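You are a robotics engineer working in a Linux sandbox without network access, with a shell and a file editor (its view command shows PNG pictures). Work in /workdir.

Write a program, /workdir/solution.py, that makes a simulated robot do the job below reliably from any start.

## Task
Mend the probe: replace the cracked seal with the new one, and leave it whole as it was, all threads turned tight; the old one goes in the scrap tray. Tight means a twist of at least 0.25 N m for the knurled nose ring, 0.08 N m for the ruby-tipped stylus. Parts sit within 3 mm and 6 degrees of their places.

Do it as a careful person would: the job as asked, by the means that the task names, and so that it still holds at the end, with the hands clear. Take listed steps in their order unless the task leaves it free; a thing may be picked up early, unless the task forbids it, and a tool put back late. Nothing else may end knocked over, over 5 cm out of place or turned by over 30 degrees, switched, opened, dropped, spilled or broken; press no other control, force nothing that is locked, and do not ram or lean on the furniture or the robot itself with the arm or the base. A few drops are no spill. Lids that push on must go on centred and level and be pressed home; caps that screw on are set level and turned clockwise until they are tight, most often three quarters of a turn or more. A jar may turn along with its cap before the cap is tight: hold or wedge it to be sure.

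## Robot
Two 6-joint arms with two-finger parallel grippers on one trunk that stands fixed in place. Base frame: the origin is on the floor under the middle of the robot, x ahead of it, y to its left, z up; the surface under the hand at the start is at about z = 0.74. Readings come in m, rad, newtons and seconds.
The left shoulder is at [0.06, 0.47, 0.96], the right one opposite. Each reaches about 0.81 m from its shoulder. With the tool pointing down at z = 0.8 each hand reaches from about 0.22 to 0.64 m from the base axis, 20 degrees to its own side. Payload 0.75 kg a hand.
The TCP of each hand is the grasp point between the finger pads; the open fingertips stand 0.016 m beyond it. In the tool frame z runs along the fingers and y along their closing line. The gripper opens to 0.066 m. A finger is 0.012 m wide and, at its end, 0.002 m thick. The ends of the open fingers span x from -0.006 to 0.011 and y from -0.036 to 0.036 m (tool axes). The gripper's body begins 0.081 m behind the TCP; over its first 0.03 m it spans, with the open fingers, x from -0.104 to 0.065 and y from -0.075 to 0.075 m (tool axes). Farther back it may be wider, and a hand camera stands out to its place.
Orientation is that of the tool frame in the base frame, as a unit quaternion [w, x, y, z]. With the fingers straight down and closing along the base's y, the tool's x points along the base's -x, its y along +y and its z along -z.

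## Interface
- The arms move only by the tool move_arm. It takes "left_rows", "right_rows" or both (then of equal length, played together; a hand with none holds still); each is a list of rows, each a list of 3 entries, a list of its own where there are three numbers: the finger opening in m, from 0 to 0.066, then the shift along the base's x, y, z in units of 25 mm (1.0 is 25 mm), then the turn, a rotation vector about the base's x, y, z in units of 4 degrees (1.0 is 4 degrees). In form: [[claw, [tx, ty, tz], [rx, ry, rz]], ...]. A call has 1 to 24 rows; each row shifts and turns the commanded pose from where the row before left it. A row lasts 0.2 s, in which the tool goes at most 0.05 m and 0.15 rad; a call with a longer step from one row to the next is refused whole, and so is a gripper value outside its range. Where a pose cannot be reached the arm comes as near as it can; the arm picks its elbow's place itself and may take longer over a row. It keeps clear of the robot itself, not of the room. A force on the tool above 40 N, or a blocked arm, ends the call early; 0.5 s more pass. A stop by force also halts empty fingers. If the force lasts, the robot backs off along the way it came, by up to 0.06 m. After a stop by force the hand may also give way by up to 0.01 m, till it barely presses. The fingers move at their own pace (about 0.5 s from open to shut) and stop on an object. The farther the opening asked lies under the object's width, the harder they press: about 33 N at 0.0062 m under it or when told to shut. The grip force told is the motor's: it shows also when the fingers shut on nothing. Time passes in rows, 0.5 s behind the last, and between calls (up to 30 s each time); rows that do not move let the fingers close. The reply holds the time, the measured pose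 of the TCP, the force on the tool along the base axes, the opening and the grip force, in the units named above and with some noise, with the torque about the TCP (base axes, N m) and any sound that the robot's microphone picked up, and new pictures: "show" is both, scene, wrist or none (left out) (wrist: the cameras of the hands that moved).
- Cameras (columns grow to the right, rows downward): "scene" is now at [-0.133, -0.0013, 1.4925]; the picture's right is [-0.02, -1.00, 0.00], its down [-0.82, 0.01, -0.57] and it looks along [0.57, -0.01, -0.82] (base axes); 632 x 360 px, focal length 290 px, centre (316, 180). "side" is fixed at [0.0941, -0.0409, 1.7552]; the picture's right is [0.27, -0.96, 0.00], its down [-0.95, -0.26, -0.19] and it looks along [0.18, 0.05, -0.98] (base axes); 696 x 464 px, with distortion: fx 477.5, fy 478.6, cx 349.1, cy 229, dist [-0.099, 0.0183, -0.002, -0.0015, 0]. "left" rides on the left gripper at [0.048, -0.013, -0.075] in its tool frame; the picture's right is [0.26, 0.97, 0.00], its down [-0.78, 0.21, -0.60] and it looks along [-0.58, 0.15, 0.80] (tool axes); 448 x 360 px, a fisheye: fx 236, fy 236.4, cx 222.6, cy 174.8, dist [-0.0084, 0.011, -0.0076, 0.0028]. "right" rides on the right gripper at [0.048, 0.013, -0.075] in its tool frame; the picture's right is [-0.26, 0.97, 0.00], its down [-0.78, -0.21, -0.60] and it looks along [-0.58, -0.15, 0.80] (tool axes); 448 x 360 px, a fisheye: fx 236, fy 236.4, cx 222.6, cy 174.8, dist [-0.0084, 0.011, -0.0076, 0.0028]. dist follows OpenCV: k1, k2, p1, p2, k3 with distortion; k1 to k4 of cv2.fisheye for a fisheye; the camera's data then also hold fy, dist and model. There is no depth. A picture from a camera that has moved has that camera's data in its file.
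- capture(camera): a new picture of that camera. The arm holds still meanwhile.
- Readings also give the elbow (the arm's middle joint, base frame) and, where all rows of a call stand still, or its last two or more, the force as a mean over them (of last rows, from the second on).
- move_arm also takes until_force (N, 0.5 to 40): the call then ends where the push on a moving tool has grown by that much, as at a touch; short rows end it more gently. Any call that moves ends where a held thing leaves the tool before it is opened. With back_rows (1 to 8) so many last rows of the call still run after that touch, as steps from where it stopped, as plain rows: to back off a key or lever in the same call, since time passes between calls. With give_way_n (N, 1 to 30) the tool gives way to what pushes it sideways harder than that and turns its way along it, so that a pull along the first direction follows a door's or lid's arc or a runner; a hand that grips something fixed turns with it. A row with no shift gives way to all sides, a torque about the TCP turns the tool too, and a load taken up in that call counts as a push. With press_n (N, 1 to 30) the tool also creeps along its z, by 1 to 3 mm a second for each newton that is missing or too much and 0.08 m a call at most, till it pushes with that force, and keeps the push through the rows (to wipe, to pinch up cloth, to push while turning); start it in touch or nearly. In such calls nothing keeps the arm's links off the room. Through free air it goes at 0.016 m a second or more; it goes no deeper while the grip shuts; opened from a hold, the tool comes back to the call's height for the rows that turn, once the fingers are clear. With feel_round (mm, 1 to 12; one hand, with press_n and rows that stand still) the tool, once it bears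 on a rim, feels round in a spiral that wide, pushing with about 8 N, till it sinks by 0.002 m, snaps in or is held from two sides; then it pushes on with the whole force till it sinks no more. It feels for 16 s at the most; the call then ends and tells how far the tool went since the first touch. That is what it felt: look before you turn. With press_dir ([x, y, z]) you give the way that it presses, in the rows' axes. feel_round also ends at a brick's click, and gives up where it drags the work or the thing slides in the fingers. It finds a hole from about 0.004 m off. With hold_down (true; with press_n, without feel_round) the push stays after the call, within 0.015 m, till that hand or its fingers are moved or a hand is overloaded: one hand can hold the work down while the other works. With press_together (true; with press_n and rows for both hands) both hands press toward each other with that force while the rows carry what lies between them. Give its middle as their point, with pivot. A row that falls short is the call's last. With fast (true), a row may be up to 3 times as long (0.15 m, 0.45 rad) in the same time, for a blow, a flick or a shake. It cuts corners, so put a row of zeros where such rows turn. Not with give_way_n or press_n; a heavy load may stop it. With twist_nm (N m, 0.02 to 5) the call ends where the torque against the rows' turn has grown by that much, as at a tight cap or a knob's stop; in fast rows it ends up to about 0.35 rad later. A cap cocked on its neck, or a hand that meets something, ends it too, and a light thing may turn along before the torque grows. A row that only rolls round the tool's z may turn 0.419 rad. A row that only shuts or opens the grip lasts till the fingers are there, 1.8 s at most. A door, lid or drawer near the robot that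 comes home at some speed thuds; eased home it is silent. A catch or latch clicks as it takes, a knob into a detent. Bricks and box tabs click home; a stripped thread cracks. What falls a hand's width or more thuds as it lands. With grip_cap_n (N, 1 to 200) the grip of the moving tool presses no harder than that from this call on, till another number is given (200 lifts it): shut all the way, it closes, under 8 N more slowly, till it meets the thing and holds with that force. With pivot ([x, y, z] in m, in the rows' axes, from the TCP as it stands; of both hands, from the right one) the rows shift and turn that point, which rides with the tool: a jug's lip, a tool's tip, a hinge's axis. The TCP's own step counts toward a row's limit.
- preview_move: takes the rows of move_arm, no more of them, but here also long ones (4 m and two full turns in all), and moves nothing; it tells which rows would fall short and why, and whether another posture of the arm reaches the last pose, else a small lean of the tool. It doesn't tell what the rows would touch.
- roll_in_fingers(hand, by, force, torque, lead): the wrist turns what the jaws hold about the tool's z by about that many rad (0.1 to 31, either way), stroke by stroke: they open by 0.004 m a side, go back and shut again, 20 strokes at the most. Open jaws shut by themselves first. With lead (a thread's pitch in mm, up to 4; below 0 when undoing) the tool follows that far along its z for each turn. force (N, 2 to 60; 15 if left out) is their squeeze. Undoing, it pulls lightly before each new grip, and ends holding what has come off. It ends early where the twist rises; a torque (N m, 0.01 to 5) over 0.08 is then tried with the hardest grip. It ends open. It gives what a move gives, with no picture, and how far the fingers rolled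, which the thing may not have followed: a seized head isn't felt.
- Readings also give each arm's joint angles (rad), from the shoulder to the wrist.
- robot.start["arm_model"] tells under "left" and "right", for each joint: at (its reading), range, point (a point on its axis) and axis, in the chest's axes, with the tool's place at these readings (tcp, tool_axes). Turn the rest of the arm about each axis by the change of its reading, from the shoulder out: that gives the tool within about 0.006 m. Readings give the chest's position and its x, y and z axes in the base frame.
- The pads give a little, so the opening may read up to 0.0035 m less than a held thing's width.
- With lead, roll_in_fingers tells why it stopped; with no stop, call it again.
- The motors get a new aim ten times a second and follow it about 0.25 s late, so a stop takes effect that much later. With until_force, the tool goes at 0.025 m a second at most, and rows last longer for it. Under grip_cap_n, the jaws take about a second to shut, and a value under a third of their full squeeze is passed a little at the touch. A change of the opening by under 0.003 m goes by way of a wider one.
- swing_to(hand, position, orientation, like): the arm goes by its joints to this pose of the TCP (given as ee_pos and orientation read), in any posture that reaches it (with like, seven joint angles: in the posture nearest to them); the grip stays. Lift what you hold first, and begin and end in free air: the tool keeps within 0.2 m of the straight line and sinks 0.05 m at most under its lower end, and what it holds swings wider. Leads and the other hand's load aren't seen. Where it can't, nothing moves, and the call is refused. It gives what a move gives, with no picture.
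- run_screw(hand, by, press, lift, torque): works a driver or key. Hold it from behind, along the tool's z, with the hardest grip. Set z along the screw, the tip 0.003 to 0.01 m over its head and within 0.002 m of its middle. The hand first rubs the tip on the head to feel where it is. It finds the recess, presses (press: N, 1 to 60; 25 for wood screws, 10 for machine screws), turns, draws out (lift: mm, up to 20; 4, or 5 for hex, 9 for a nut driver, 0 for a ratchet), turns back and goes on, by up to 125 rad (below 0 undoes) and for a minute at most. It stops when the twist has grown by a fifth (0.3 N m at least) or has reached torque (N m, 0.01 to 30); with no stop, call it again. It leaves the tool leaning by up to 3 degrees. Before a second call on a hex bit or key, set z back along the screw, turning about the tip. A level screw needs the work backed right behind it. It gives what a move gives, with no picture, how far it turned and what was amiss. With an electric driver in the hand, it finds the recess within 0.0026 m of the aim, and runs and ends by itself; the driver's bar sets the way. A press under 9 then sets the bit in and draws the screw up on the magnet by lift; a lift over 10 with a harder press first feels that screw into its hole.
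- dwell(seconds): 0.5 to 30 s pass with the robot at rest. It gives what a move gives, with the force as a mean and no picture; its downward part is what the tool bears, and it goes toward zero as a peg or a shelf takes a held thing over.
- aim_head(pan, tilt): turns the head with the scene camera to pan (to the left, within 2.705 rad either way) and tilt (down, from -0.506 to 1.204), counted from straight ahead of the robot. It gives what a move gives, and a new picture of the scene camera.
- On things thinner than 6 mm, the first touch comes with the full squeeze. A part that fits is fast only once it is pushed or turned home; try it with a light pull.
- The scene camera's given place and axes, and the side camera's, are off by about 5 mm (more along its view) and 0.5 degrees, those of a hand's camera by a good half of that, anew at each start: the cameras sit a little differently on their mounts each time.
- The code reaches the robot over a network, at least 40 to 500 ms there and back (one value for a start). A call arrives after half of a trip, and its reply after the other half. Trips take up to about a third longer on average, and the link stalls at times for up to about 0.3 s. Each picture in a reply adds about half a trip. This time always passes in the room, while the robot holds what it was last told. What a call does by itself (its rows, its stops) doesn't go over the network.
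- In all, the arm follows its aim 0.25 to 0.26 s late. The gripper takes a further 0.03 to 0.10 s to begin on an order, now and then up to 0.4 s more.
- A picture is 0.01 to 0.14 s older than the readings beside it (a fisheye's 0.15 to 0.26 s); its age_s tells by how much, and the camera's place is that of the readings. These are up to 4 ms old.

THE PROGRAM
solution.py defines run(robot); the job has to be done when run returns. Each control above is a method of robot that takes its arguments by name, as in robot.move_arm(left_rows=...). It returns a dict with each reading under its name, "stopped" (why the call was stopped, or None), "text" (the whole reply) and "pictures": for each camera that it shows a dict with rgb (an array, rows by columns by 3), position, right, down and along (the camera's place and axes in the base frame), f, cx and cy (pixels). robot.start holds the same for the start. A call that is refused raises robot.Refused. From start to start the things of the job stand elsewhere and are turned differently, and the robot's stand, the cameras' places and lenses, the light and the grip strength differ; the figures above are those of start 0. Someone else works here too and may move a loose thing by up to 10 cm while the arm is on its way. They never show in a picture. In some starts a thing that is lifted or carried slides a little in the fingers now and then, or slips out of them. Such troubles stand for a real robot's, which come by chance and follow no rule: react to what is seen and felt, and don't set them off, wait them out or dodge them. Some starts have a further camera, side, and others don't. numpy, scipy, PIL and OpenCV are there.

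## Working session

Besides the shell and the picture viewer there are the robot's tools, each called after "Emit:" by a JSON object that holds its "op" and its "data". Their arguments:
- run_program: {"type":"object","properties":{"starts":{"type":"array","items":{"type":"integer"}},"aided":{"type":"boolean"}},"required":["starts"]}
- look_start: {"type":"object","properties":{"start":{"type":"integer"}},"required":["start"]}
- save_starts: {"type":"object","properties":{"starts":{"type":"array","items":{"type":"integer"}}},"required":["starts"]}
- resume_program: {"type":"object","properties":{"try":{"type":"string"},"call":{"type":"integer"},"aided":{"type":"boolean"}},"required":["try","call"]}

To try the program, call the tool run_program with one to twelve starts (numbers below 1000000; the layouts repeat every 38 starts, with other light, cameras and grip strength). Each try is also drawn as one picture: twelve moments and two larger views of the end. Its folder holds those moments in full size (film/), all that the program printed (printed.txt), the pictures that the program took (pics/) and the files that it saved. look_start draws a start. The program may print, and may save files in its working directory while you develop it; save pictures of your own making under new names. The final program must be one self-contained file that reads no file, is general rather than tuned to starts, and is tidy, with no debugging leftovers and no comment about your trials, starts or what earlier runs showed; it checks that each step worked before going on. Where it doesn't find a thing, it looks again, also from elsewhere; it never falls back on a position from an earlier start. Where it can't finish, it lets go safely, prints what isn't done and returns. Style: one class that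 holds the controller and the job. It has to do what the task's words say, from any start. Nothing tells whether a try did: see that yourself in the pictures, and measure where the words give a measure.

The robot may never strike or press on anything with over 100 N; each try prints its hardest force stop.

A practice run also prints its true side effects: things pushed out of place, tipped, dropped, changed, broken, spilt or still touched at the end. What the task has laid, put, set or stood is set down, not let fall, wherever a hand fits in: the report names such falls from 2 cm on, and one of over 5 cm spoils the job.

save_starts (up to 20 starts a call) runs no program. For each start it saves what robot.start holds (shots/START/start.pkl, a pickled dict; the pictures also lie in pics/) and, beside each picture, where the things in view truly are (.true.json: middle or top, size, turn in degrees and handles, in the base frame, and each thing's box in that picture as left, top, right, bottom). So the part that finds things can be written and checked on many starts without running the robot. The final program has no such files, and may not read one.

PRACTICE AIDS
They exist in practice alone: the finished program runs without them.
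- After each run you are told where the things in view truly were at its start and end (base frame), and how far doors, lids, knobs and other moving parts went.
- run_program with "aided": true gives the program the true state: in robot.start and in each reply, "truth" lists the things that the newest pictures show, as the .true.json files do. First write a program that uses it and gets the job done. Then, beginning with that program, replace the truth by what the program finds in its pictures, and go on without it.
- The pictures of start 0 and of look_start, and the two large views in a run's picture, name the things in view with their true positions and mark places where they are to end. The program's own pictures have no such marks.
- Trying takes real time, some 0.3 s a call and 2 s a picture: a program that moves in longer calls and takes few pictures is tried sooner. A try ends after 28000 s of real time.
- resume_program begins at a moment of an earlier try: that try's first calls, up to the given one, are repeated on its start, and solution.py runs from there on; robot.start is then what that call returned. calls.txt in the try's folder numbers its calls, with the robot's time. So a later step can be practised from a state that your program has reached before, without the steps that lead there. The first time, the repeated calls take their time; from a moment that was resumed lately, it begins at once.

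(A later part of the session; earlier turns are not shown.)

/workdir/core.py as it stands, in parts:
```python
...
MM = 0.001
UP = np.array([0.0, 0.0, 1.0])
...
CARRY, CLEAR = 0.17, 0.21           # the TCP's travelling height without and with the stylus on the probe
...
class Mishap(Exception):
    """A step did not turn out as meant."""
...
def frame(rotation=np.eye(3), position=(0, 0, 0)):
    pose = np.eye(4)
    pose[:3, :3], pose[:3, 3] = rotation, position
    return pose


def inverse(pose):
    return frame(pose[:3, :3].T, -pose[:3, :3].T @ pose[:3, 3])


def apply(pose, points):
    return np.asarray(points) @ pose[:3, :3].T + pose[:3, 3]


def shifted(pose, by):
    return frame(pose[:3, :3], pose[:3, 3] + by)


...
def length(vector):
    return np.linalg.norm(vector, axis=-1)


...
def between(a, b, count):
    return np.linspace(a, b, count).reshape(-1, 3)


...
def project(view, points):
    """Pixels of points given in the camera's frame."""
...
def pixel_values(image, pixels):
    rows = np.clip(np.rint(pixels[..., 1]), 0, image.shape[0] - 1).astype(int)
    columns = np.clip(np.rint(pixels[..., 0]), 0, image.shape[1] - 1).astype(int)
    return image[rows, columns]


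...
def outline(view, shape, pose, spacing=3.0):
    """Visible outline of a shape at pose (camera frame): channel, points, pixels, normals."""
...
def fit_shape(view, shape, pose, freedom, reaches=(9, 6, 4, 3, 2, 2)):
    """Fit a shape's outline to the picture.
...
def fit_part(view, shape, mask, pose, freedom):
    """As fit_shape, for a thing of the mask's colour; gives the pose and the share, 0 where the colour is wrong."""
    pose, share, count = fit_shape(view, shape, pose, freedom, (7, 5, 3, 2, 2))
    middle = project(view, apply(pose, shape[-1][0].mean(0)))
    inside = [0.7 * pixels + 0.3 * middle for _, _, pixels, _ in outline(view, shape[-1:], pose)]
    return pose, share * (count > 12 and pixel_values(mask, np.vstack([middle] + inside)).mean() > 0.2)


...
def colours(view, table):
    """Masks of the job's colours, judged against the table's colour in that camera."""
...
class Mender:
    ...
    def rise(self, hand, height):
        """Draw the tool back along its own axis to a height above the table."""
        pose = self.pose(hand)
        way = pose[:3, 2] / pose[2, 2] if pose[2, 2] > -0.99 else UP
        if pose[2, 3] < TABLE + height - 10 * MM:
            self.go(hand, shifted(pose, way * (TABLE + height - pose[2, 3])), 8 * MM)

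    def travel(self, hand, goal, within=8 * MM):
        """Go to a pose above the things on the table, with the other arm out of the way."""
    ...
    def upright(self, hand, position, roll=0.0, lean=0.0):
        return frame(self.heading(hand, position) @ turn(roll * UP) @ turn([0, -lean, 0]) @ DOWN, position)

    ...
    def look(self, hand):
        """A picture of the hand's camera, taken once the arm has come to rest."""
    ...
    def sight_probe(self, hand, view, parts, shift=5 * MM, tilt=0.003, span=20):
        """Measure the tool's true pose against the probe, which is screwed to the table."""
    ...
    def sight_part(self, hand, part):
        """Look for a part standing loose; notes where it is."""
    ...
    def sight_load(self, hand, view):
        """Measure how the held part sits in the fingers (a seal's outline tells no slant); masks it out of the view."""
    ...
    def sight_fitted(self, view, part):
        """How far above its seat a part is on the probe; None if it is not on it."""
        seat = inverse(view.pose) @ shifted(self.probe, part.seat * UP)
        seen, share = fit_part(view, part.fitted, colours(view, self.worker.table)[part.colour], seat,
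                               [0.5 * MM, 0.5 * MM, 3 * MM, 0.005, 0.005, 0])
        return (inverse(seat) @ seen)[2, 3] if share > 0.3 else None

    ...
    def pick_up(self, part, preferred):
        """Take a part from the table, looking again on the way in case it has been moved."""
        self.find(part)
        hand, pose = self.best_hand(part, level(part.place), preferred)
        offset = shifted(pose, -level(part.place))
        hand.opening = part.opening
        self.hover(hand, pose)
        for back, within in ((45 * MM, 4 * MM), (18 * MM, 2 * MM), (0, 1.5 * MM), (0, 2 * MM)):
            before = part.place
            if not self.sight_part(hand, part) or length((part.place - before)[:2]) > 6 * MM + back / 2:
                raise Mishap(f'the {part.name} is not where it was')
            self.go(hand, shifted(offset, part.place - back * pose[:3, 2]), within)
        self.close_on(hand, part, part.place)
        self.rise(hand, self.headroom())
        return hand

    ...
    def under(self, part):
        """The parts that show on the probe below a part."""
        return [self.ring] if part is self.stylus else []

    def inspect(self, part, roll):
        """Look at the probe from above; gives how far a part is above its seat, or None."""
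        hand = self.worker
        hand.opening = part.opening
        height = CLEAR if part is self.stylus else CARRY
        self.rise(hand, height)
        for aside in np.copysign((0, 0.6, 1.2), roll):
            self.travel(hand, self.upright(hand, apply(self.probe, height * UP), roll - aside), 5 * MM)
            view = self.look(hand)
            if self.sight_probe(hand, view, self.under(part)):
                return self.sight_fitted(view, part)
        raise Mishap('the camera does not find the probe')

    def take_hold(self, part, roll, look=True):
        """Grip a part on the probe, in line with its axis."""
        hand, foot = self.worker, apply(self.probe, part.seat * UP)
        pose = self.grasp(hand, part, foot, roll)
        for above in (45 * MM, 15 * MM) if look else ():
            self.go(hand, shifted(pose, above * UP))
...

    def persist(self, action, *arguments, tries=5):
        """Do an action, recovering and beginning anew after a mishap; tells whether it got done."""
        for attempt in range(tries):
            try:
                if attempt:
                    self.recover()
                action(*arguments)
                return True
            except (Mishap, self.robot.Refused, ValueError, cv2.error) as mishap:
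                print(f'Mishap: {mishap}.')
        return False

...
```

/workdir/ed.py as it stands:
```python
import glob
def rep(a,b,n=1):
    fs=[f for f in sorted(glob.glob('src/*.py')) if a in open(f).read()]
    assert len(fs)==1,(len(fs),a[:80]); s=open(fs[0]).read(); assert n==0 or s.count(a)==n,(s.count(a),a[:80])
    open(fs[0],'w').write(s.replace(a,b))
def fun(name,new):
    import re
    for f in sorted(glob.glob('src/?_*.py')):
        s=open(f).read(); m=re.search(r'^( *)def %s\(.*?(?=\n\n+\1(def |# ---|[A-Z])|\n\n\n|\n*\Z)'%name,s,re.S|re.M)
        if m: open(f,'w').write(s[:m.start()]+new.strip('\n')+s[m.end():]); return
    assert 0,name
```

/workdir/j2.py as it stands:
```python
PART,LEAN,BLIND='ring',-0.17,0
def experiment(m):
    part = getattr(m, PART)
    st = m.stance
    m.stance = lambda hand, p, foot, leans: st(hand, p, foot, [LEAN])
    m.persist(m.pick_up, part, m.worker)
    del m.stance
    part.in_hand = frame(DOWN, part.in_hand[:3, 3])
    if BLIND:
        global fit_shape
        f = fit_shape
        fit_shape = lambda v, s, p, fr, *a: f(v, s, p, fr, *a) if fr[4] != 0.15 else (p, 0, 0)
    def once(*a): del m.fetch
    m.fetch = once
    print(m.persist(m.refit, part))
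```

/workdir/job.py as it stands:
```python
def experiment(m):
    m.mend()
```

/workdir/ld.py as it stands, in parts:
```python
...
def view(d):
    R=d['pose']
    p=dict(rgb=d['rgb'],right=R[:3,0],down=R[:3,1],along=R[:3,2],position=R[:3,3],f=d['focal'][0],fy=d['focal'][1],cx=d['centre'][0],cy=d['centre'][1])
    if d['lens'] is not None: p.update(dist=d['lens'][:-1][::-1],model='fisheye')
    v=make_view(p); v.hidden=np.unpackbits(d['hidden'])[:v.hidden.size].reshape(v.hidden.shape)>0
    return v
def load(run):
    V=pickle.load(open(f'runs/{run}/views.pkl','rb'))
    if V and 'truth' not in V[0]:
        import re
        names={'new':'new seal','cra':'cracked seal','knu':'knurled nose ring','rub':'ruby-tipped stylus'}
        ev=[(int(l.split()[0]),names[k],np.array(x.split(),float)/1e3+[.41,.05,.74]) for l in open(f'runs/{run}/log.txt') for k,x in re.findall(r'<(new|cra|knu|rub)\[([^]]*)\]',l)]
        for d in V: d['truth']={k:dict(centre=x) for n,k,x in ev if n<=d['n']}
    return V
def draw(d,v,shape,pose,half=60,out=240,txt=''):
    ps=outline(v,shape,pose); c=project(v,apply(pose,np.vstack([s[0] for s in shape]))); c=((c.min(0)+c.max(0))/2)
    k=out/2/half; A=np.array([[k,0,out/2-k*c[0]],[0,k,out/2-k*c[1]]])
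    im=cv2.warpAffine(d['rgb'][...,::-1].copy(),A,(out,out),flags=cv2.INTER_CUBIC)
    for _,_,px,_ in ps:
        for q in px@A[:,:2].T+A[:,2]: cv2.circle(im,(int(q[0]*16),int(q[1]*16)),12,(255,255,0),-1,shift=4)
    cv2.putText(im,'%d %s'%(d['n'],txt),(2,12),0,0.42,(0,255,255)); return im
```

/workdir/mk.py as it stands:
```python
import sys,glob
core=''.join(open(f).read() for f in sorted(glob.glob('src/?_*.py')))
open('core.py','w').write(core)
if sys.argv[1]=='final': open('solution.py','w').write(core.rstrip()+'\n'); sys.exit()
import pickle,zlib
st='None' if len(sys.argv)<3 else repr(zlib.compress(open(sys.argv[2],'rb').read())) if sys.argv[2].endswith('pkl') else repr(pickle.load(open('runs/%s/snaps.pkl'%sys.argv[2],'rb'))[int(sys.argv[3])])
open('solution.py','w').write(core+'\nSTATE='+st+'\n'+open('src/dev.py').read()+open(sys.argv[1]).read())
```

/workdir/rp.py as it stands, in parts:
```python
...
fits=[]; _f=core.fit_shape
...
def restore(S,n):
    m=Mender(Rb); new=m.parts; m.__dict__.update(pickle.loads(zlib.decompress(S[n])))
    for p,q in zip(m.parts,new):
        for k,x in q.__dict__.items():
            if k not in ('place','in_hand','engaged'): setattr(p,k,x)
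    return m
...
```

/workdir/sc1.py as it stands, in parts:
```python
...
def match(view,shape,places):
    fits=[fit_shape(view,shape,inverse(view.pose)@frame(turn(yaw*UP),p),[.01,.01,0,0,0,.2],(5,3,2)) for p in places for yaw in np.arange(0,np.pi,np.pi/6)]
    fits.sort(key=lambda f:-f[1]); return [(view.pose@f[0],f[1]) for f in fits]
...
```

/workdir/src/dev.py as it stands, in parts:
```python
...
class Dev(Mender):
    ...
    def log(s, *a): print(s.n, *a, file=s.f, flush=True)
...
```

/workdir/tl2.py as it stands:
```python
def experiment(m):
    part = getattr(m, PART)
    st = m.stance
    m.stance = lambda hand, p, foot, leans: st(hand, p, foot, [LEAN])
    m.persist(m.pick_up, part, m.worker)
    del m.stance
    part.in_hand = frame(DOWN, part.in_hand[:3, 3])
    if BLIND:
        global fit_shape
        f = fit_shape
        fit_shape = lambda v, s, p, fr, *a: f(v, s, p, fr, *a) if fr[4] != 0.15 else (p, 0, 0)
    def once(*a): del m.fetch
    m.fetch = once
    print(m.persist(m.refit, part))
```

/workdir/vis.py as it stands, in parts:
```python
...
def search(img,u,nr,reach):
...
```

View /workdir/v/a.png

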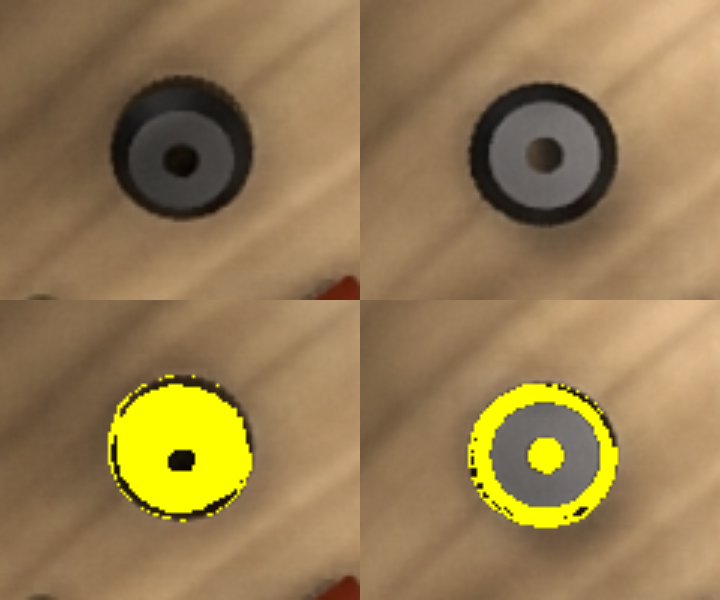

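```bash
cd /workdir; cat > cm2.py <<'E'
from rp import *
def two(r):
    V={d['n']:d for d in load(r[5:])}; S=pickle.load(open(r+'/snaps.pkl','rb')); out=[]; name='nose ring'; st=''
    for l in open(r+'/log.txt'):
        x=re.search(r'>> (remove|refit|scrap) (.*)',l)
        if x: name=x[2]; st=x[1][:3]+' '+name
        x=re.match(r'(\d+) SIGHT_PART \w+ ([a-z ]+) \[',l) or re.match(r'(\d+) SIGHT_FITTED -?\d',l)
        if not x: continue
        n=int(x[1]); d=V[n]; m=restore(S,n-1); h=m.hands[d['hand']]; h.mount=d['mount']; v=view(d)
        if 'FITTED' in l:
            m.state=pickle.loads(zlib.decompress(S[n]))['state']
            p=next(p for p in m.parts if p.name==name); m.sight_probe(h,v,m.under(p))
            nxt={'ref new seal':[m.ring,m.stylus,m.old_seal],'ref nose ring':[m.stylus],'rem nose ring':[m.stylus],'rem cracked seal':[m.ring,m.new_seal]}.get(st,[])
            C=[('fitted' if q is p else 'absent',q,q.fitted,shifted(m.probe,q.seat*UP),[.5*MM,.5*MM,3*MM,.005,.005,0]) for q in [p]+nxt]
        else:
            p=next(p for p in m.parts if p.name==x[2])
            if p.place is None: continue
            C=[('loose',p,p.loose,frame(position=p.place),[.01,.01,.005,.005,.005,0])]
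        M=colours(v,h.table)
        for k,p,sh,P,fr in C:
            pose,s,cnt=fit_shape(v,sh,inverse(v.pose)@P,fr,(7,5,3,2,2))
            if k=='loose' and (s<.6 or cnt<20 or h.load): continue
            c=project(v,apply(pose,sh[-1][0].mean(0))); O=outline(v,sh[-1:],pose)
            if not O: continue
            out.append(((k,p.name),[pixel_values(M[p.colour],f*O[0][2]+(1-f)*c).mean() for f in (.5,.7,.87)]+[s],r[5:]+':%d'%n))
    return out
if __name__=='__main__':
    O=sum(mp.Pool().map(two,sorted(sum((glob.glob('runs/%s*'%a) for a in sys.argv[1:]),[]))),[])
    np.set_printoptions(precision=2)
    for k in sorted({o[0] for o in O}):
        L=[o for o in O if o[0]==k]; A=np.array([o[1] for o in L]); q=[100,98] if k[0]=='absent' else [0,2]
        print(*k,len(A),*[np.percentile(A[:,i],q) for i in range(3)],'.7+.87',np.percentile(A[:,1:3].mean(1),q),'share',np.percentile(A[:,3],q),L[(A[:,1:3].mean(1)*(-1 if k[0]=='absent' else 1)).argmin()][2])
E
python3 cm2.py 031 032 033 034 036 039
```

```text
absent cracked seal 45 [0. 0.] [0. 0.] [0. 0.] .7+.87 [0. 0.] share [0.96 0.96] 031_start12:245
absent new seal 46 [0. 0.] [0. 0.] [0. 0.] .7+.87 [0. 0.] share [0.2  0.17] 031_start12:143
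absent nose ring 91 [0.03 0.01] [0.15 0.15] [0.28 0.26] .7+.87 [0.21 0.17] share [0.29 0.25] 033_start143:123
absent stylus 139 [0.83 0.  ] [0.58 0.  ] [0.5 0. ] .7+.87 [0.54 0.  ] share [0.24 0.18] 034_start153:332
fitted cracked seal 46 [0.47 0.47] [0.59 0.62] [0.75 0.76] .7+.87 [0.68 0.69] share [0.44 0.48] 031_start32:133
fitted new seal 45 [0.77 0.77] [1. 1.] [1. 1.] .7+.87 [1. 1.] share [0.72 0.76] 031_start12:245
fitted nose ring 94 [0.65 0.71] [0.64 0.76] [0.8  0.91] .7+.87 [0.82 0.88] share [0.72 0.84] 033_start137:277
fitted stylus 92 [1. 1.] [0.9 1. ] [0.7 0.7] .7+.87 [0.85 0.85] share [0.72 0.75] 033_start140:408
loose cracked seal 232 [0.52 0.61] [0.52 0.75] [0.68 0.79] .7+.87 [0.66 0.84] share [0.6  0.62] 031_start17:158
loose new seal 379 [1. 1.] [1. 1.] [0.82 1.  ] .7+.87 [0.91 1.  ] share [0.6 0.8] 031_start32:182
loose nose ring 288 [0.   0.04] [0.02 0.54] [0.44 0.61] .7+.87 [0.51 0.7 ] share [0.63 0.68] 039_start156:231
loose stylus 264 [0.84 0.9 ] [0.5  0.71] [0.   0.17] .7+.87 [0.33 0.48] share [0.62 0.65] 031_start32:81
```

```bash
cd /workdir; python3 - <<'E'
from ed import *
rep("""    inside = [0.7 * pixels + 0.3 * middle for _, _, pixels, _ in outline(view, shape[-1:], pose)]
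    return pose, share * (count > 12 and pixel_values(mask, np.vstack([middle] + inside)).mean() > 0.2)
""","""    inside = [between(pixels, middle, 8)[len(pixels):3 * len(pixels)] for _, _, pixels, _ in outline(view, shape[-1:], pose)]
    return pose, share * (count > 12 and pixel_values(mask, np.vstack([middle] + inside)).mean() > 0.22)
""".replace("between(pixels, middle, 8)[len(pixels):3 * len(pixels)] for _, _, pixels, _ in outline(view, shape[-1:], pose)]","middle + (piece[2] - middle) * size for piece in outline(view, shape[-1:], pose) for size in (0.7, 0.87)]"))
rep("""            if not self.sight_part(hand, part) or length((part.place - before)[:2]) > 6 * MM + back / 2:
                raise Mishap(f'the {part.name} is not where it was')
""","""            if not self.sight_part(hand, part):
                hand.barred.append(pose)
                raise Mishap(f'the {part.name} went out of sight')
            if length((part.place - before)[:2]) > 6 * MM + back / 2:
                raise Mishap(f'the {part.name} is not where it was')
""")
fun('inspect','''
    def inspect(self, part, roll):
        """Look at the probe from above, from several sides if need be; gives a part's height over its seat, or None."""
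        hand, found = self.worker, False
        hand.opening = part.opening
        height = CLEAR if part is self.stylus else CARRY
        self.rise(hand, height)
        for aside in np.copysign((0, 0.6, 1.2), roll):
            self.travel(hand, self.upright(hand, apply(self.probe, height * UP), roll - aside), 5 * MM)
            view = self.look(hand)
            if self.sight_probe(hand, view, self.under(part)):
                above, found = self.sight_fitted(view, part), True
                if above is not None:
                    return above
        if not found:
            raise Mishap('the camera does not find the probe')
        return None
''')
E
python3 mk.py job.py; awk 'length>120' core.py; cat > cm3.py <<'E'
from rp import *
ims=[]
for a in sys.argv[1:]:
    r,n=a.split(':'); n=int(n); V={d['n']:d for d in load(r)}; S=pickle.load(open('runs/'+r+'/snaps.pkl','rb'))
    d=V[n]; m=restore(S,n-1); m.state=pickle.loads(zlib.decompress(S[n]))['state']; h=m.hands[d['hand']]; v=view(d); p=m.old_seal
    m.sight_probe(h,v,[]); del fits[:]; print(m.sight_fitted(v,p),fits[0][1:3])
    ims.append(draw(d,v,p.fitted,fits[0][0],50,400))
cv2.imwrite('v/a.png',np.hstack(ims))
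E
python3 cm3.py 031_start32:133 034_start140:124 034_start156:$(grep -A6 ">> remove cracked" runs/034_start156/log.txt | grep -m1 FITTED | cut -d' ' -f1)
```

```text
0.00024133942019935462 (0.8888888888888888, 54)
0.0005868847152462331 (0.6111111111111112, 54)
0.0011560521345304886 (0.8490566037735849, 53)
```

View /workdir/v/a.png

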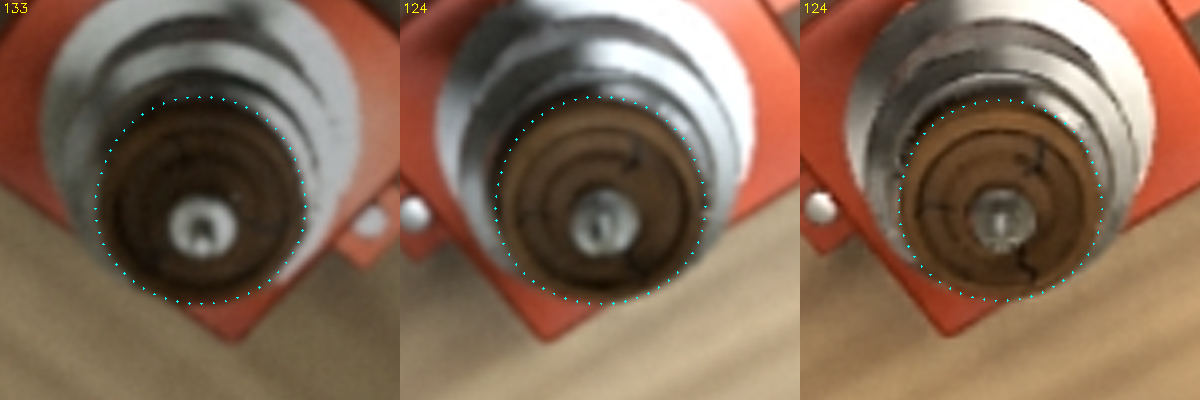

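```bash
cd /workdir; (echo "PART,LEAN,BLIND='ring',-0.17,0"; cat tl2.py | sed 's/def experiment/def exp1/'; echo "
def experiment(m):
    global PART
    exp1(m); PART='stylus'; exp1(m)") > j2.py; python3 mk.py j2.py 034_start156 225
```

```text
(no output)
```

Emit:
{"op": "resume_program", "data": {"try": "034_start156", "call": 225, "aided": true}}

```text
start 156: the program ran to its end; ended at 624 s after 236 calls; force stops 0; side effects: none; picture: runs/041_start156/film.png
truly, at the start (base frame, m): new seal middle [0.438, 0.152, 0.745], turned -160.0 degrees; knurled nose ring middle [0.41, 0.05, 0.837], turned -90.0 degrees; ruby-tipped stylus middle [0.41, 0.05, 0.876], turned -90.0 degrees; scrap top [0.363, -0.25, 0.744], turned -77.0 degrees; scrap tray middle [0.363, -0.25, 0.754], turned -77.0 degrees; leaflet middle [0.693, -0.023, 0.873], turned -93.0 degrees
truly, at the end (base frame, m): new seal middle [0.41, 0.05, 0.839], turned 81.0 degrees; knurled nose ring middle [0.41, 0.05, 0.837], turned 25.0 degrees; ruby-tipped stylus middle [0.41, 0.05, 0.876], turned 8.0 degrees; cracked seal middle [0.363, -0.248, 0.749], turned -113.0 degrees; scrap top [0.362, -0.251, 0.744], turned -77.0 degrees; leaflet middle [0.693, -0.023, 0.873], turned -93.0 degrees; scrap tray middle [0.362, -0.251, 0.754], turned -77.0 degrees; bearing block middle [0.28, -0.78, 0.753], turned -82.0 degrees
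243 Mishap: the nose ring sits askew in the fingers.
267 Mishap: the nose ring went out of sight.
True
362 Mishap: the stylus sits askew in the fingers.
True
```

```bash
cd /workdir; R=$(ls runs | tail -1); ./l $R 225 500 150 | grep -E "LOAD|MISHAP|press|COMES|FITTED"; python3 chk.py ${R:0:3}; python3 rp.py 033 034 | grep -E "^(blind|absent|bare|FITT|gone)"
```

```text
243 LOAD None [1.3 0.2 20.7] [8. 0.] 0.63/95 0.60/95 0.74/95 .. 0.74/96
243 MISHAP the nose ring sits askew in the fingers
244 LOAD None [1.3 0.2 20.7] [8. 0.] 0.73/96 0.73/95 0.74/95 .. 0.74/96
250 LOAD None [1.5 0.2 20.4] [8. -0.] 0.85/95 0.84/96 0.85/95 .. 0.91/95
267 MISHAP the nose ring went out of sight
288 LOAD None [2.3 0. 19.3] [0. 0.] 0.71/94 0.73/94 0.72/93 .. 0.74/93
291 LOAD None [2.2 0.1 19.4] [0. 0.] 0.70/94 0.69/94 0.70/93 .. 0.76/92
300 l {press_n: 3} p[0.6 -0.7 108.9] [0.4 -0.7] q0.05 48.3 F[2 -2 7] T0.15 <knu[0 0 100] y-109 t0>
302 COMES_OFF False .. 
343 FITTED 0.4 0.92/76 .. 0.92/76
362 LOAD None [0.5 -0.1 22.] [9.1 -0.1] 0.20/59 0.40/55 0.80/44 .. 0.83/46
362 MISHAP the stylus sits askew in the fingers
363 LOAD None [0.6 -0.1 21.9] [9.1 -0.2] 0.80/44 0.80/44 0.86/44 .. 0.86/44
369 LOAD None [0.4 -0.1 22.] [9.3 -0.2] 0.64/44 0.56/43 0.26/34 .. 0.64/44
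402 LOAD None [0.6 -0.2 20.] [0.5 -0.1] 0.92/62 0.94/62 0.98/62 .. 0.98/62
406 LOAD None [0.4 -0.1 20.1] [0.5 -0.] 0.94/62 0.94/62 0.95/62 .. 0.95/62
412 l {press_n: 5, feel_round: 4} p[0.5 -0.8 134.9] [0.4 0.6] q2.75 16.6 F[-9 13 8] T0.09 went: [0.0001, -0.0004, -0.0009] <rub[0 0 139] y5 t0>
414 l {press_n: 3} p[-0.3 0.5 134.2] [0.3 -0.3] q0.06 16.6 F[0 -1 5] T0.11 <rub[0 0 139] y-151 t0>
416 COMES_OFF False .. 
461 FITTED 0.7 1.00/32 .. 1.00/32
041_start156 | ring b0.16 n19 19@30 45@28 62@25 | ylus b0.11 n18 26@8 23@8 12@8 | F29 fr1 pick5
FITTED cracked seal 24 [0.61 0.63 0.65 0.77 0.87] 034_140:124 034_150:136
FITTED new seal 24 [0.72 0.75 0.79 0.94 1.  ] 034_166:248 034_163:247
FITTED nose ring 51 [-0.25  0.77  0.86  0.91  0.95] 034_166:137 034_181:333
FITTED stylus 49 [0.75 0.79 0.84 0.97 1.  ] 033_137:356 034_170:436
absent cracked seal 24 [ 0. -0.  0. -0.  0.] 033_134:229 033_137:194
absent new seal 24 [ 0. -0.  0. -0.  0.] 033_134:129 033_137:125
absent nose ring 48 [ 0.  0. -0. -0.  0.] 033_134:129 033_134:229
absent stylus 75 [0. 0. 0. 0. 0.] 033_134:229 033_134:314
bare cracked seal 48 [ 0.  0. -0. -0.  0.] 033_134:213 033_134:215
bare new seal 48 [ 0.  0. -0. -0.  0.] 033_134:213 033_134:215
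bare nose ring 48 [ 0.  0. -0. -0.  0.] 033_134:213 033_134:215
blind cracked seal 45 [-3.26 -1.9  -0.77  0.    0.  ] 033_139:163 033_151:186
blind new seal 74 [-1.95  0.    0.   -0.    0.  ] 034_187:160 033_134:201
blind nose ring 56 [-999.   -349.65   -0.     -0.      0.  ] 033_140:115 034_140:108
blind stylus 48 [-3.97 -2.43 -1.8  -0.    0.  ] 033_140:336 034_172:355
gone cracked seal 195 [ 0. -0.  0.  0.  0.] 033_134:143 033_134:144
gone new seal 213 [0. 0. 0. 0. 0.] 033_134:201 033_134:203
gone nose ring 207 [-0.73  0.   -0.    0.    0.  ] 034_156:236 033_134:241
gone stylus 168 [ 0.  0. -0. -0.  0.] 033_134:318 033_134:320
```

```bash
cd /workdir; cat > sl4.py <<'E'
from rp import *
def two(r):
    V={d['n']:d for d in load(r[5:])}; S=pickle.load(open(r+'/snaps.pkl','rb')); out=[]
    for l in open(r+'/log.txt'):
        x=re.match(r'(\d+) SIGHT_LOAD',l)
        if not x: continue
        n=int(x[1]); d=V[n]; m=restore(S,n-1); h=m.hands[d['hand']]; h.mount=d['mount']; p=h.load
        if not p.thread: continue
        v=view(d); A=p.in_hand; del fits[:]; m.sight_load(h,v); s0=max(q[1] for q in fits[:2])
        T=[(float(np.degrees(A[:3,0]@(h.mount@q[0])[:3,2])),q[1]-s0) for q in fits[2:]]
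        out.append((p.name,max([t for t,g in T if g>.05],key=abs,default=0),max([g for t,g in T if abs(t)>(6.5 if p is m.ring else 3.9)],default=-1),r[5:]+':%d'%n))
    return out
if __name__=='__main__':
    O=sum(mp.Pool().map(two,sorted(sum((glob.glob('runs/%s*'%a) for a in sys.argv[1:]),[]))),[])
    np.set_printoptions(precision=2)
    for k in ('nose ring','stylus'):
        A=np.array([o[1:3] for o in O if o[0]==k]); print(k,len(A),np.sort(A[:,0])[[0,1,2,3,-4,-3,-2,-1]],np.sort(A[:,1])[-8:])
E
python3 sl4.py 031 032 033 034 036; (echo "PART,LEAN,BLIND='ring',-0.17,1"; cat tl2.py) > j2.py; python3 mk.py j2.py 034_start156 225
```

```text
nose ring 181 [-2.39  0.    0.    0.    3.2   3.9   5.4   6.24] [-0.01 -0.01 -0.01 -0.   -0.    0.    0.    0.  ]
stylus 182 [-2.84 -2.75 -2.72 -2.24  0.    0.    0.17  1.71] [-0.16 -0.15 -0.15 -0.15 -0.14 -0.13 -0.1   0.04]
```

Emit:
{"op": "resume_program", "data": {"try": "034_start156", "call": 225, "aided": true}}

```text
start 156: the program ran to its end; ended at 416 s after 73 calls; force stops 0; side effects: none; picture: runs/042_start156/film.png
truly, at the start (base frame, m): new seal middle [0.438, 0.152, 0.745], turned -160.0 degrees; knurled nose ring middle [0.41, 0.05, 0.837], turned -90.0 degrees; ruby-tipped stylus middle [0.41, 0.05, 0.876], turned -90.0 degrees; scrap top [0.363, -0.25, 0.744], turned -77.0 degrees; scrap tray middle [0.363, -0.25, 0.754], turned -77.0 degrees; leaflet middle [0.693, -0.023, 0.873], turned -93.0 degrees
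truly, at the end (base frame, m): new seal middle [0.41, 0.05, 0.839], turned 81.0 degrees; knurled nose ring middle [0.41, 0.05, 0.837], turned 30.0 degrees; ruby-tipped stylus middle [0.3, -0.008, 0.765], turned -167.0 degrees; cracked seal middle [0.363, -0.248, 0.749], turned -113.0 degrees; scrap top [0.362, -0.251, 0.744], turned -77.0 degrees; leaflet middle [0.693, -0.023, 0.873], turned -93.0 degrees; scrap tray middle [0.362, -0.251, 0.754], turned -77.0 degrees; bearing block middle [0.28, -0.78, 0.753], turned -82.0 degrees
True
```

```bash
cd /workdir; R=$(ls runs | tail -1); ./l $R 243 275 150; python3 chk.py ${R:0:3}
```

```text
243 l p[0.7 0.9 160.3] [0.1 0.3] q2.75 48.3 F[9 -12 0] T0.1 <knu[2 -1 151] y65 t10>
244 l p[-0.3 2.2 149.4] [-0. 0.4] q2.74 48.3 F[10 -13 -2] T0.09 <knu[1 0 140] y65 t11>
245 LOAD None [1.4 0.6 18.5] [0.7 0.1] 0.59/96 0.58/95 .. 0.59/96
245 PROBE bias [7.3 -10.3 2.1] [-1.1 -1.9 -1.8] 0.97/153 0.97/153 .. 0.97/153
246 l p[-0.8 2. 146.5] [-0.1 0.3] q2.73 48.3 F[2 -3 2] T0.06 <knu[0 0 137] y65 t10>
247 l p[-1. 2.3 140.9] [0.1 0.1] q2.73 48.3 F[1 -2 2] T0.1 <knu[0 0 131] y65 t10>
248 l p[-2.9 3.8 129.9] [-0.9 1.1] q2.73 48.3 F[-7 8 -1] T0.06 <knu[-2 1 120] y64 t11>
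249 l p[-1.7 1.7 124.2] [-0.7 0.6] q2.73 48.3 F[0 -2 3] T-0.09 <knu[-1 -1 114] y64 t11>
250 l p[-0.8 1.3 119.4] [-0.5 0.3] q2.73 48.3 F[1 -2 2] T-0.05 <knu[0 -1 110] y65 t11>
251 l p[-0.2 1.4 113.9] [-0.2 -0.1] q2.73 48.3 F[4 -5 1] T-0.08 <knu[1 -1 105] y65 t10>
252 l p[-0.1 1.1 112.6] [-0.1 -0.1] q2.74 48.3 F[4 -5 10] T-0.06 <knu[1 -1 103] y65 t10>
253 l {press_n: 5, feel_round: 4} p[-1.3 2.9 109.8] [0.8 -1.4] q2.73 48.3 F[-6 9 -3] T-0.03 went: [-0.001, 0.0015, -0.0027] | it sank and bears again,
254 swin l p[-1.4 3.3 110.] [0.6 -0.9] q2.73 48.3 F[-5 8 1] T-0.02 <knu[0 0 101] y65 t0>
255 l {press_n: 3} p[0.3 -0.2 108.7] [1. -1.7] q0.04 48.3 F[2 -2 5] T0.09 <knu[0 0 100] y-89 t0>
256 swin l p[0.4 -0.4 108.8] [0.4 -0.8] q0.04 48.3 F[-6 6 0] T-0.07 <knu[0 0 100] y-90 t0>
257 l p[0.1 -0.3 108.8] [0.4 -0.7] q0.04 48.3 F[6 -7 -12] T0. 
258 l p[-0.3 0.1 109.7] [0.1 -0.4] q0.04 48.3 F[-1 1 -18] T0.02 
258 COMES_OFF False .. 
258 >> tighten nose ring
259 l p[0.2 -0.5 109.5] [0.3 -0.7] q0.04 66.0 F[4 -4 0] T0.01 
260 l p[-1.4 2.8 117.2] [-0.2 0.2] q2.73 66.0 F[5 -6 -4] T-0.06 
261 l p[0.8 0.2 112.4] [0.3 -0.3] q2.75 66.0 F[-2 3 2] T-0.1 
262 l p[-0.3 -0.4 111.6] [0.2 -0.1] q2.75 48.3 F[-7 9 2] T-0.18 <knu[0 0 100] y-89 t0>
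263 l p[0.1 0.6 110.8] [0.3 0.3] q-2.62 48.3 F[-9 9 1] T0.07 <knu[0 0 99] y-38 t0>
264 l p[0.3 0.2 110.7] [0.3 0.2] q-2.63 66.0 F[-2 2 0] T-0.03 
265 l p[-0.7 -0.3 109.7] [0. 0.2] q2.72 66.0 F[-3 3 1] T-0.06 
266 l p[-0.4 -0.2 109.6] [0.2 0.2] q2.73 48.3 F[-1 0 4] T-0.05 
267 l p[0.1 0.6 108.8] [0.2 0.4] q-2.65 48.3 F[-4 3 1] T0.15 <knu[0 0 98] y14 t0>
268 l p[0.4 0.2 108.7] [0.2 0.2] q-2.65 66.0 F[-1 2 -1] T-0.03 
269 l p[-0.4 -0. 109.3] [-0. 0.3] q2.72 66.0 F[-8 10 0] T-0.12 
270 l p[-0.1 -0.4 109.2] [0.1 0.3] q2.72 48.3 F[-6 8 2] T-0.05 
271 l p[0. 1.2 108.7] [0.2 0.6] q-1.41 48.3 F[-1 1 2] T0.15 <knu[0 0 98] y137 t0>
272 l p[-0.9 0.2 108.6] [-0.2 0.4] q-1.42 66.0 F[-5 6 0] T0.09 
273 l p[-1.2 0.4 107.1] [-0.1 0.4] q2.72 66.0 F[-4 6 0] T-0.07 
274 l p[-1.2 -0.8 111.] [-0.1 -0.1] q2.75 66.0 F[4 -5 -4] T-0.1 
275 l p[-0.4 0.1 111.6] [-0. 0.] q2.75 47.6 F[-2 2 -1] T-0.09 <knu[0 0 98] y138 t0>
042_start156 | ring b0.13 n19 26@41 40@35 59@30 | F19 fr1 pick1
```

```bash
cd /workdir; python3 - <<'E'
from ed import *
rep("def persist(self, action, *arguments, tries=5):","def persist(self, action, *arguments, tries=8):")
E
python3 mk.py job.py; df -h /workdir | tail -1
```

```text
/dev/vda        252G  5.8G   76G   8% /
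```

Emit:
{"op": "run_program", "data": {"starts": [1145,1142,1153,1154,1155,1156,1157,1158,1159,1160,1161,1162], "aided": true}}

```text
start 1145: the program ran to its end; ended at 581 s after 405 calls; force stops 0; side effects: none; picture: runs/043_start1145/film.png
truly, at the start (base frame, m): new seal middle [0.301, 0.105, 0.745], turned 137.0 degrees; knurled nose ring middle [0.46, 0.1, 0.837], turned -90.0 degrees; ruby-tipped stylus middle [0.46, 0.1, 0.876], turned -90.0 degrees; scrap top [0.419, -0.2, 0.744], turned -103.0 degrees; scrap tray middle [0.419, -0.2, 0.754], turned -103.0 degrees; leaflet middle [0.635, 0.046, 0.873], turned -91.0 degrees
truly, at the end (base frame, m): new seal middle [0.46, 0.1, 0.839], turned 152.0 degrees; knurled nose ring middle [0.46, 0.1, 0.837], turned 31.0 degrees; ruby-tipped stylus middle [0.46, 0.1, 0.876], turned 6.0 degrees; cracked seal middle [0.42, -0.196, 0.749], turned -180.0 degrees; scrap top [0.421, -0.193, 0.744], turned -103.0 degrees; bearing block middle [0.33, -0.73, 0.753], turned -82.0 degrees; flanged bush middle [0.43, -0.75, 0.755], turned -90.0 degrees
The probe is mended.

start 1142: the program ran to its end; ended at 582 s after 437 calls; force stops 0; side effects: none; picture: runs/043_start1142/film.png
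truly, at the start (base frame, m): new seal middle [0.57, 0.004, 0.745], turned 36.0 degrees; knurled nose ring middle [0.46, 0.1, 0.837], turned -90.0 degrees; ruby-tipped stylus middle [0.46, 0.1, 0.876], turned -90.0 degrees; scrap top [0.365, -0.046, 0.744], turned -54.0 degrees; scrap tray middle [0.365, -0.046, 0.754], turned -54.0 degrees
truly, at the end (base frame, m): new seal middle [0.46, 0.1, 0.839], turned 127.0 degrees; knurled nose ring middle [0.46, 0.1, 0.837], turned 39.0 degrees; ruby-tipped stylus middle [0.46, 0.1, 0.876], turned 5.0 degrees; cracked seal middle [0.364, -0.043, 0.749], turned 170.0 degrees; scrap top [0.364, -0.046, 0.744], turned -54.0 degrees; bearing block middle [0.33, -0.73, 0.753], turned -82.0 degrees
The probe is mended.

start 1153: the program ran to its end; ended at 776 s after 430 calls; force stops 0; side effects: none; picture: runs/043_start1153/film.png
truly, at the start (base frame, m): new seal middle [0.373, 0.234, 0.745], turned 57.0 degrees; knurled nose ring middle [0.325, 0.184, 0.837], turned -45.0 degrees; ruby-tipped stylus middle [0.325, 0.184, 0.876], turned -45.0 degrees; scrap top [0.494, -0.025, 0.744], turned -40.0 degrees; scrap tray middle [0.494, -0.025, 0.754], turned -40.0 degrees; leaflet middle [0.602, 0.313, 0.873], turned -58.0 degrees
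truly, at the end (base frame, m): new seal middle [0.326, 0.184, 0.839], turned 35.0 degrees; knurled nose ring middle [0.325, 0.184, 0.837], turned 91.0 degrees; ruby-tipped stylus middle [0.325, 0.184, 0.876], turned 48.0 degrees; cracked seal middle [0.499, -0.026, 0.749], turned -87.0 degrees; scrap top [0.498, -0.026, 0.744], turned -40.0 degrees
The probe is mended.

start 1154: the program ran to its end; ended at 522 s after 402 calls; force stops 0; side effects: none; picture: runs/043_start1154/film.png
truly, at the start (base frame, m): new seal middle [0.511, 0.305, 0.745], turned -32.0 degrees; knurled nose ring middle [0.41, 0.05, 0.837], turned -90.0 degrees; ruby-tipped stylus middle [0.41, 0.05, 0.876], turned -90.0 degrees; scrap top [0.348, -0.267, 0.744], turned -123.0 degrees; scrap tray middle [0.348, -0.267, 0.754], turned -123.0 degrees; leaflet middle [0.621, -0.078, 0.873], turned -81.0 degrees
truly, at the end (base frame, m): new seal middle [0.41, 0.05, 0.839], turned -64.0 degrees; knurled nose ring middle [0.41, 0.05, 0.837], turned -113.0 degrees; ruby-tipped stylus middle [0.41, 0.05, 0.876], turned 1.0 degrees; cracked seal middle [0.348, -0.265, 0.749], turned 102.0 degrees; scrap top [0.35, -0.266, 0.744], turned -123.0 degrees; bearing block middle [0.28, -0.78, 0.753], turned -82.0 degrees; scrap tray middle [0.35, -0.266, 0.754], turned -123.0 degrees; flanged bush middle [0.38, -0.8, 0.755], turned -90.0 degrees
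244 Mishap: the nose ring is not where it was.
The probe is mended.

start 1155: the program ran to its end; ended at 632 s after 392 calls; force stops 0; side effects: none; picture: runs/043_start1155/film.png
truly, at the start (base frame, m): new seal middle [0.506, 0.022, 0.745], turned -59.0 degrees; knurled nose ring middle [0.46, 0.1, 0.837], turned -90.0 degrees; ruby-tipped stylus middle [0.46, 0.1, 0.876], turned -90.0 degrees; scrap top [0.323, -0.055, 0.744], turned -75.0 degrees; scrap tray middle [0.323, -0.055, 0.754], turned -75.0 degrees
truly, at the end (base frame, m): new seal middle [0.46, 0.1, 0.839], turned 22.0 degrees; knurled nose ring middle [0.46, 0.1, 0.837], turned 131.0 degrees; ruby-tipped stylus middle [0.46, 0.1, 0.876], turned 8.0 degrees; cracked seal middle [0.324, -0.058, 0.749], turned -30.0 degrees; scrap top [0.323, -0.056, 0.744], turned -75.0 degrees; bearing block middle [0.33, -0.73, 0.753], turned -82.0 degrees
The probe is mended.

start 1156: the program ran to its end; ended at 498 s after 383 calls; force stops 0; side effects: none; picture: runs/043_start1156/film.png
truly, at the start (base frame, m): new seal middle [0.299, 0.023, 0.745], turned -149.0 degrees; knurled nose ring middle [0.46, -0.1, 0.837], turned -90.0 degrees; ruby-tipped stylus middle [0.46, -0.1, 0.876], turned -90.0 degrees; scrap top [0.315, -0.261, 0.744], turned -88.0 degrees; scrap tray middle [0.315, -0.261, 0.754], turned -88.0 degrees
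truly, at the end (base frame, m): new seal middle [0.46, -0.1, 0.839], turned -179.0 degrees; knurled nose ring middle [0.46, -0.1, 0.837], turned 56.0 degrees; ruby-tipped stylus middle [0.46, -0.1, 0.876], turned 0.0 degrees; cracked seal middle [0.314, -0.26, 0.749], turned -135.0 degrees; scrap top [0.316, -0.26, 0.744], turned -88.0 degrees; scrap tray middle [0.316, -0.26, 0.754], turned -88.0 degrees
162 Mishap: the new seal is not where it was.
The probe is mended.

start 1157: the program ran to its end; ended at 633 s after 405 calls; force stops 0; side effects: none; picture: runs/043_start1157/film.png
truly, at the start (base frame, m): new seal middle [0.395, 0.308, 0.745], turned 141.0 degrees; knurled nose ring middle [0.361, 0.219, 0.837], turned -45.0 degrees; ruby-tipped stylus middle [0.361, 0.219, 0.876], turned -45.0 degrees; scrap top [0.395, 0.0, 0.744], turned -42.0 degrees; scrap tray middle [0.395, 0.0, 0.754], turned -42.0 degrees; leaflet middle [0.518, 0.401, 0.873], turned -40.0 degrees
truly, at the end (base frame, m): new seal middle [0.361, 0.219, 0.839], turned -89.0 degrees; knurled nose ring middle [0.361, 0.219, 0.837], turned 84.0 degrees; ruby-tipped stylus middle [0.361, 0.219, 0.876], turned 59.0 degrees; cracked seal middle [0.394, 0.002, 0.749], turned -146.0 degrees; scrap top [0.395, 0.0, 0.744], turned -42.0 degrees; leaflet middle [0.518, 0.401, 0.873], turned -40.0 degrees
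The probe is mended.

start 1158: the program ran to its end; ended at 633 s after 479 calls; force stops 0; side effects: none; picture: runs/043_start1158/film.png
truly, at the start (base frame, m): new seal middle [0.337, 0.151, 0.745], turned -86.0 degrees; knurled nose ring middle [0.36, -0.05, 0.837], turned -90.0 degrees; ruby-tipped stylus middle [0.36, -0.05, 0.876], turned -90.0 degrees; scrap top [0.294, -0.284, 0.744], turned -88.0 degrees; scrap tray middle [0.294, -0.284, 0.754], turned -88.0 degrees; leaflet middle [0.547, -0.094, 0.873], turned -88.0 degrees
truly, at the end (base frame, m): new seal middle [0.36, -0.05, 0.839], turned -19.0 degrees; knurled nose ring middle [0.36, -0.05, 0.837], turned 38.0 degrees; ruby-tipped stylus middle [0.36, -0.05, 0.876], turned 10.0 degrees; cracked seal middle [0.294, -0.286, 0.749], turned -146.0 degrees; scrap top [0.294, -0.284, 0.744], turned -88.0 degrees; scrap tray middle [0.294, -0.284, 0.754], turned -88.0 degrees
204 Mishap: the new seal is not where it was.
The probe is mended.

start 1159: the program ran to its end; ended at 570 s after 405 calls; force stops 0; side effects: none; picture: runs/043_start1159/film.png
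truly, at the start (base frame, m): new seal middle [0.367, 0.26, 0.745], turned -41.0 degrees; knurled nose ring middle [0.41, 0.1, 0.837], turned -90.0 degrees; ruby-tipped stylus middle [0.41, 0.1, 0.876], turned -90.0 degrees; scrap top [0.394, -0.101, 0.744], turned -121.0 degrees; scrap tray middle [0.394, -0.101, 0.754], turned -121.0 degrees
truly, at the end (base frame, m): new seal middle [0.41, 0.1, 0.839], turned -52.0 degrees; knurled nose ring middle [0.41, 0.1, 0.837], turned 45.0 degrees; ruby-tipped stylus middle [0.41, 0.1, 0.876], turned 3.0 degrees; cracked seal middle [0.386, -0.096, 0.749], turned 123.0 degrees; scrap top [0.394, -0.101, 0.744], turned -121.0 degrees; bearing block middle [0.28, -0.73, 0.753], turned -82.0 degrees; flanged bush middle [0.38, -0.75, 0.755], turned -90.0 degrees
164 Mishap: the cracked seal is not where it was.
The probe is mended.

start 1160: the program ran to its end; ended at 558 s after 390 calls; force stops 0; side effects: none; picture: runs/043_start1160/film.png
truly, at the start (base frame, m): new seal middle [0.277, 0.163, 0.745], turned -75.0 degrees; knurled nose ring middle [0.46, 0.1, 0.837], turned -90.0 degrees; ruby-tipped stylus middle [0.46, 0.1, 0.876], turned -90.0 degrees; scrap top [0.342, -0.127, 0.744], turned -79.0 degrees; scrap tray middle [0.342, -0.127, 0.754], turned -79.0 degrees; leaflet middle [0.662, -0.021, 0.873], turned -71.0 degrees
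truly, at the end (base frame, m): new seal middle [0.46, 0.1, 0.839], turned -63.0 degrees; knurled nose ring middle [0.46, 0.1, 0.837], turned 42.0 degrees; ruby-tipped stylus middle [0.46, 0.1, 0.876], turned 7.0 degrees; cracked seal middle [0.345, -0.123, 0.749], turned 161.0 degrees; scrap top [0.343, -0.125, 0.744], turned -79.0 degrees; bearing block middle [0.33, -0.73, 0.753], turned -82.0 degrees
The probe is mended.

start 1161: the program ran to its end; ended at 657 s after 488 calls; force stops 1, the hardest at 40 N; side effects: none; picture: runs/043_start1161/film.png
truly, at the start (base frame, m): new seal middle [0.447, -0.023, 0.745], turned 47.0 degrees; knurled nose ring middle [0.41, 0.05, 0.837], turned -90.0 degrees; ruby-tipped stylus middle [0.41, 0.05, 0.876], turned -90.0 degrees; scrap top [0.388, -0.143, 0.744], turned -79.0 degrees; scrap tray middle [0.388, -0.143, 0.754], turned -79.0 degrees; leaflet middle [0.655, 0.032, 0.873], turned -85.0 degrees
truly, at the end (base frame, m): new seal middle [0.41, 0.05, 0.839], turned -169.0 degrees; knurled nose ring middle [0.41, 0.05, 0.837], turned 46.0 degrees; ruby-tipped stylus middle [0.41, 0.05, 0.876], turned 3.0 degrees; cracked seal middle [0.391, -0.141, 0.749], turned -103.0 degrees; scrap top [0.39, -0.14, 0.744], turned -79.0 degrees; bearing block middle [0.28, -0.78, 0.753], turned -82.0 degrees
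170 Mishap: the cracked seal is not where it was.
192 Mishap: the right arm was stopped.
214 Mishap: the right arm did not get to its place.
The probe is mended.

start 1162: the program ran to its end; ended at 543 s after 401 calls; force stops 0; side effects: none; picture: runs/043_start1162/film.png
truly, at the start (base frame, m): new seal middle [0.26, 0.105, 0.745], turned -29.0 degrees; knurled nose ring middle [0.36, 0.0, 0.837], turned -90.0 degrees; ruby-tipped stylus middle [0.36, 0.0, 0.876], turned -90.0 degrees; scrap top [0.275, -0.133, 0.744], turned -107.0 degrees; scrap tray middle [0.275, -0.133, 0.754], turned -107.0 degrees; leaflet middle [0.611, -0.084, 0.873], turned -86.0 degrees
truly, at the end (base frame, m): new seal middle [0.36, 0.0, 0.839], turned -108.0 degrees; knurled nose ring middle [0.36, 0.0, 0.837], turned 40.0 degrees; ruby-tipped stylus middle [0.36, 0.0, 0.876], turned 7.0 degrees; cracked seal middle [0.276, -0.129, 0.749], turned -160.0 degrees; scrap top [0.276, -0.131, 0.744], turned -107.0 degrees
The probe is mended.
```

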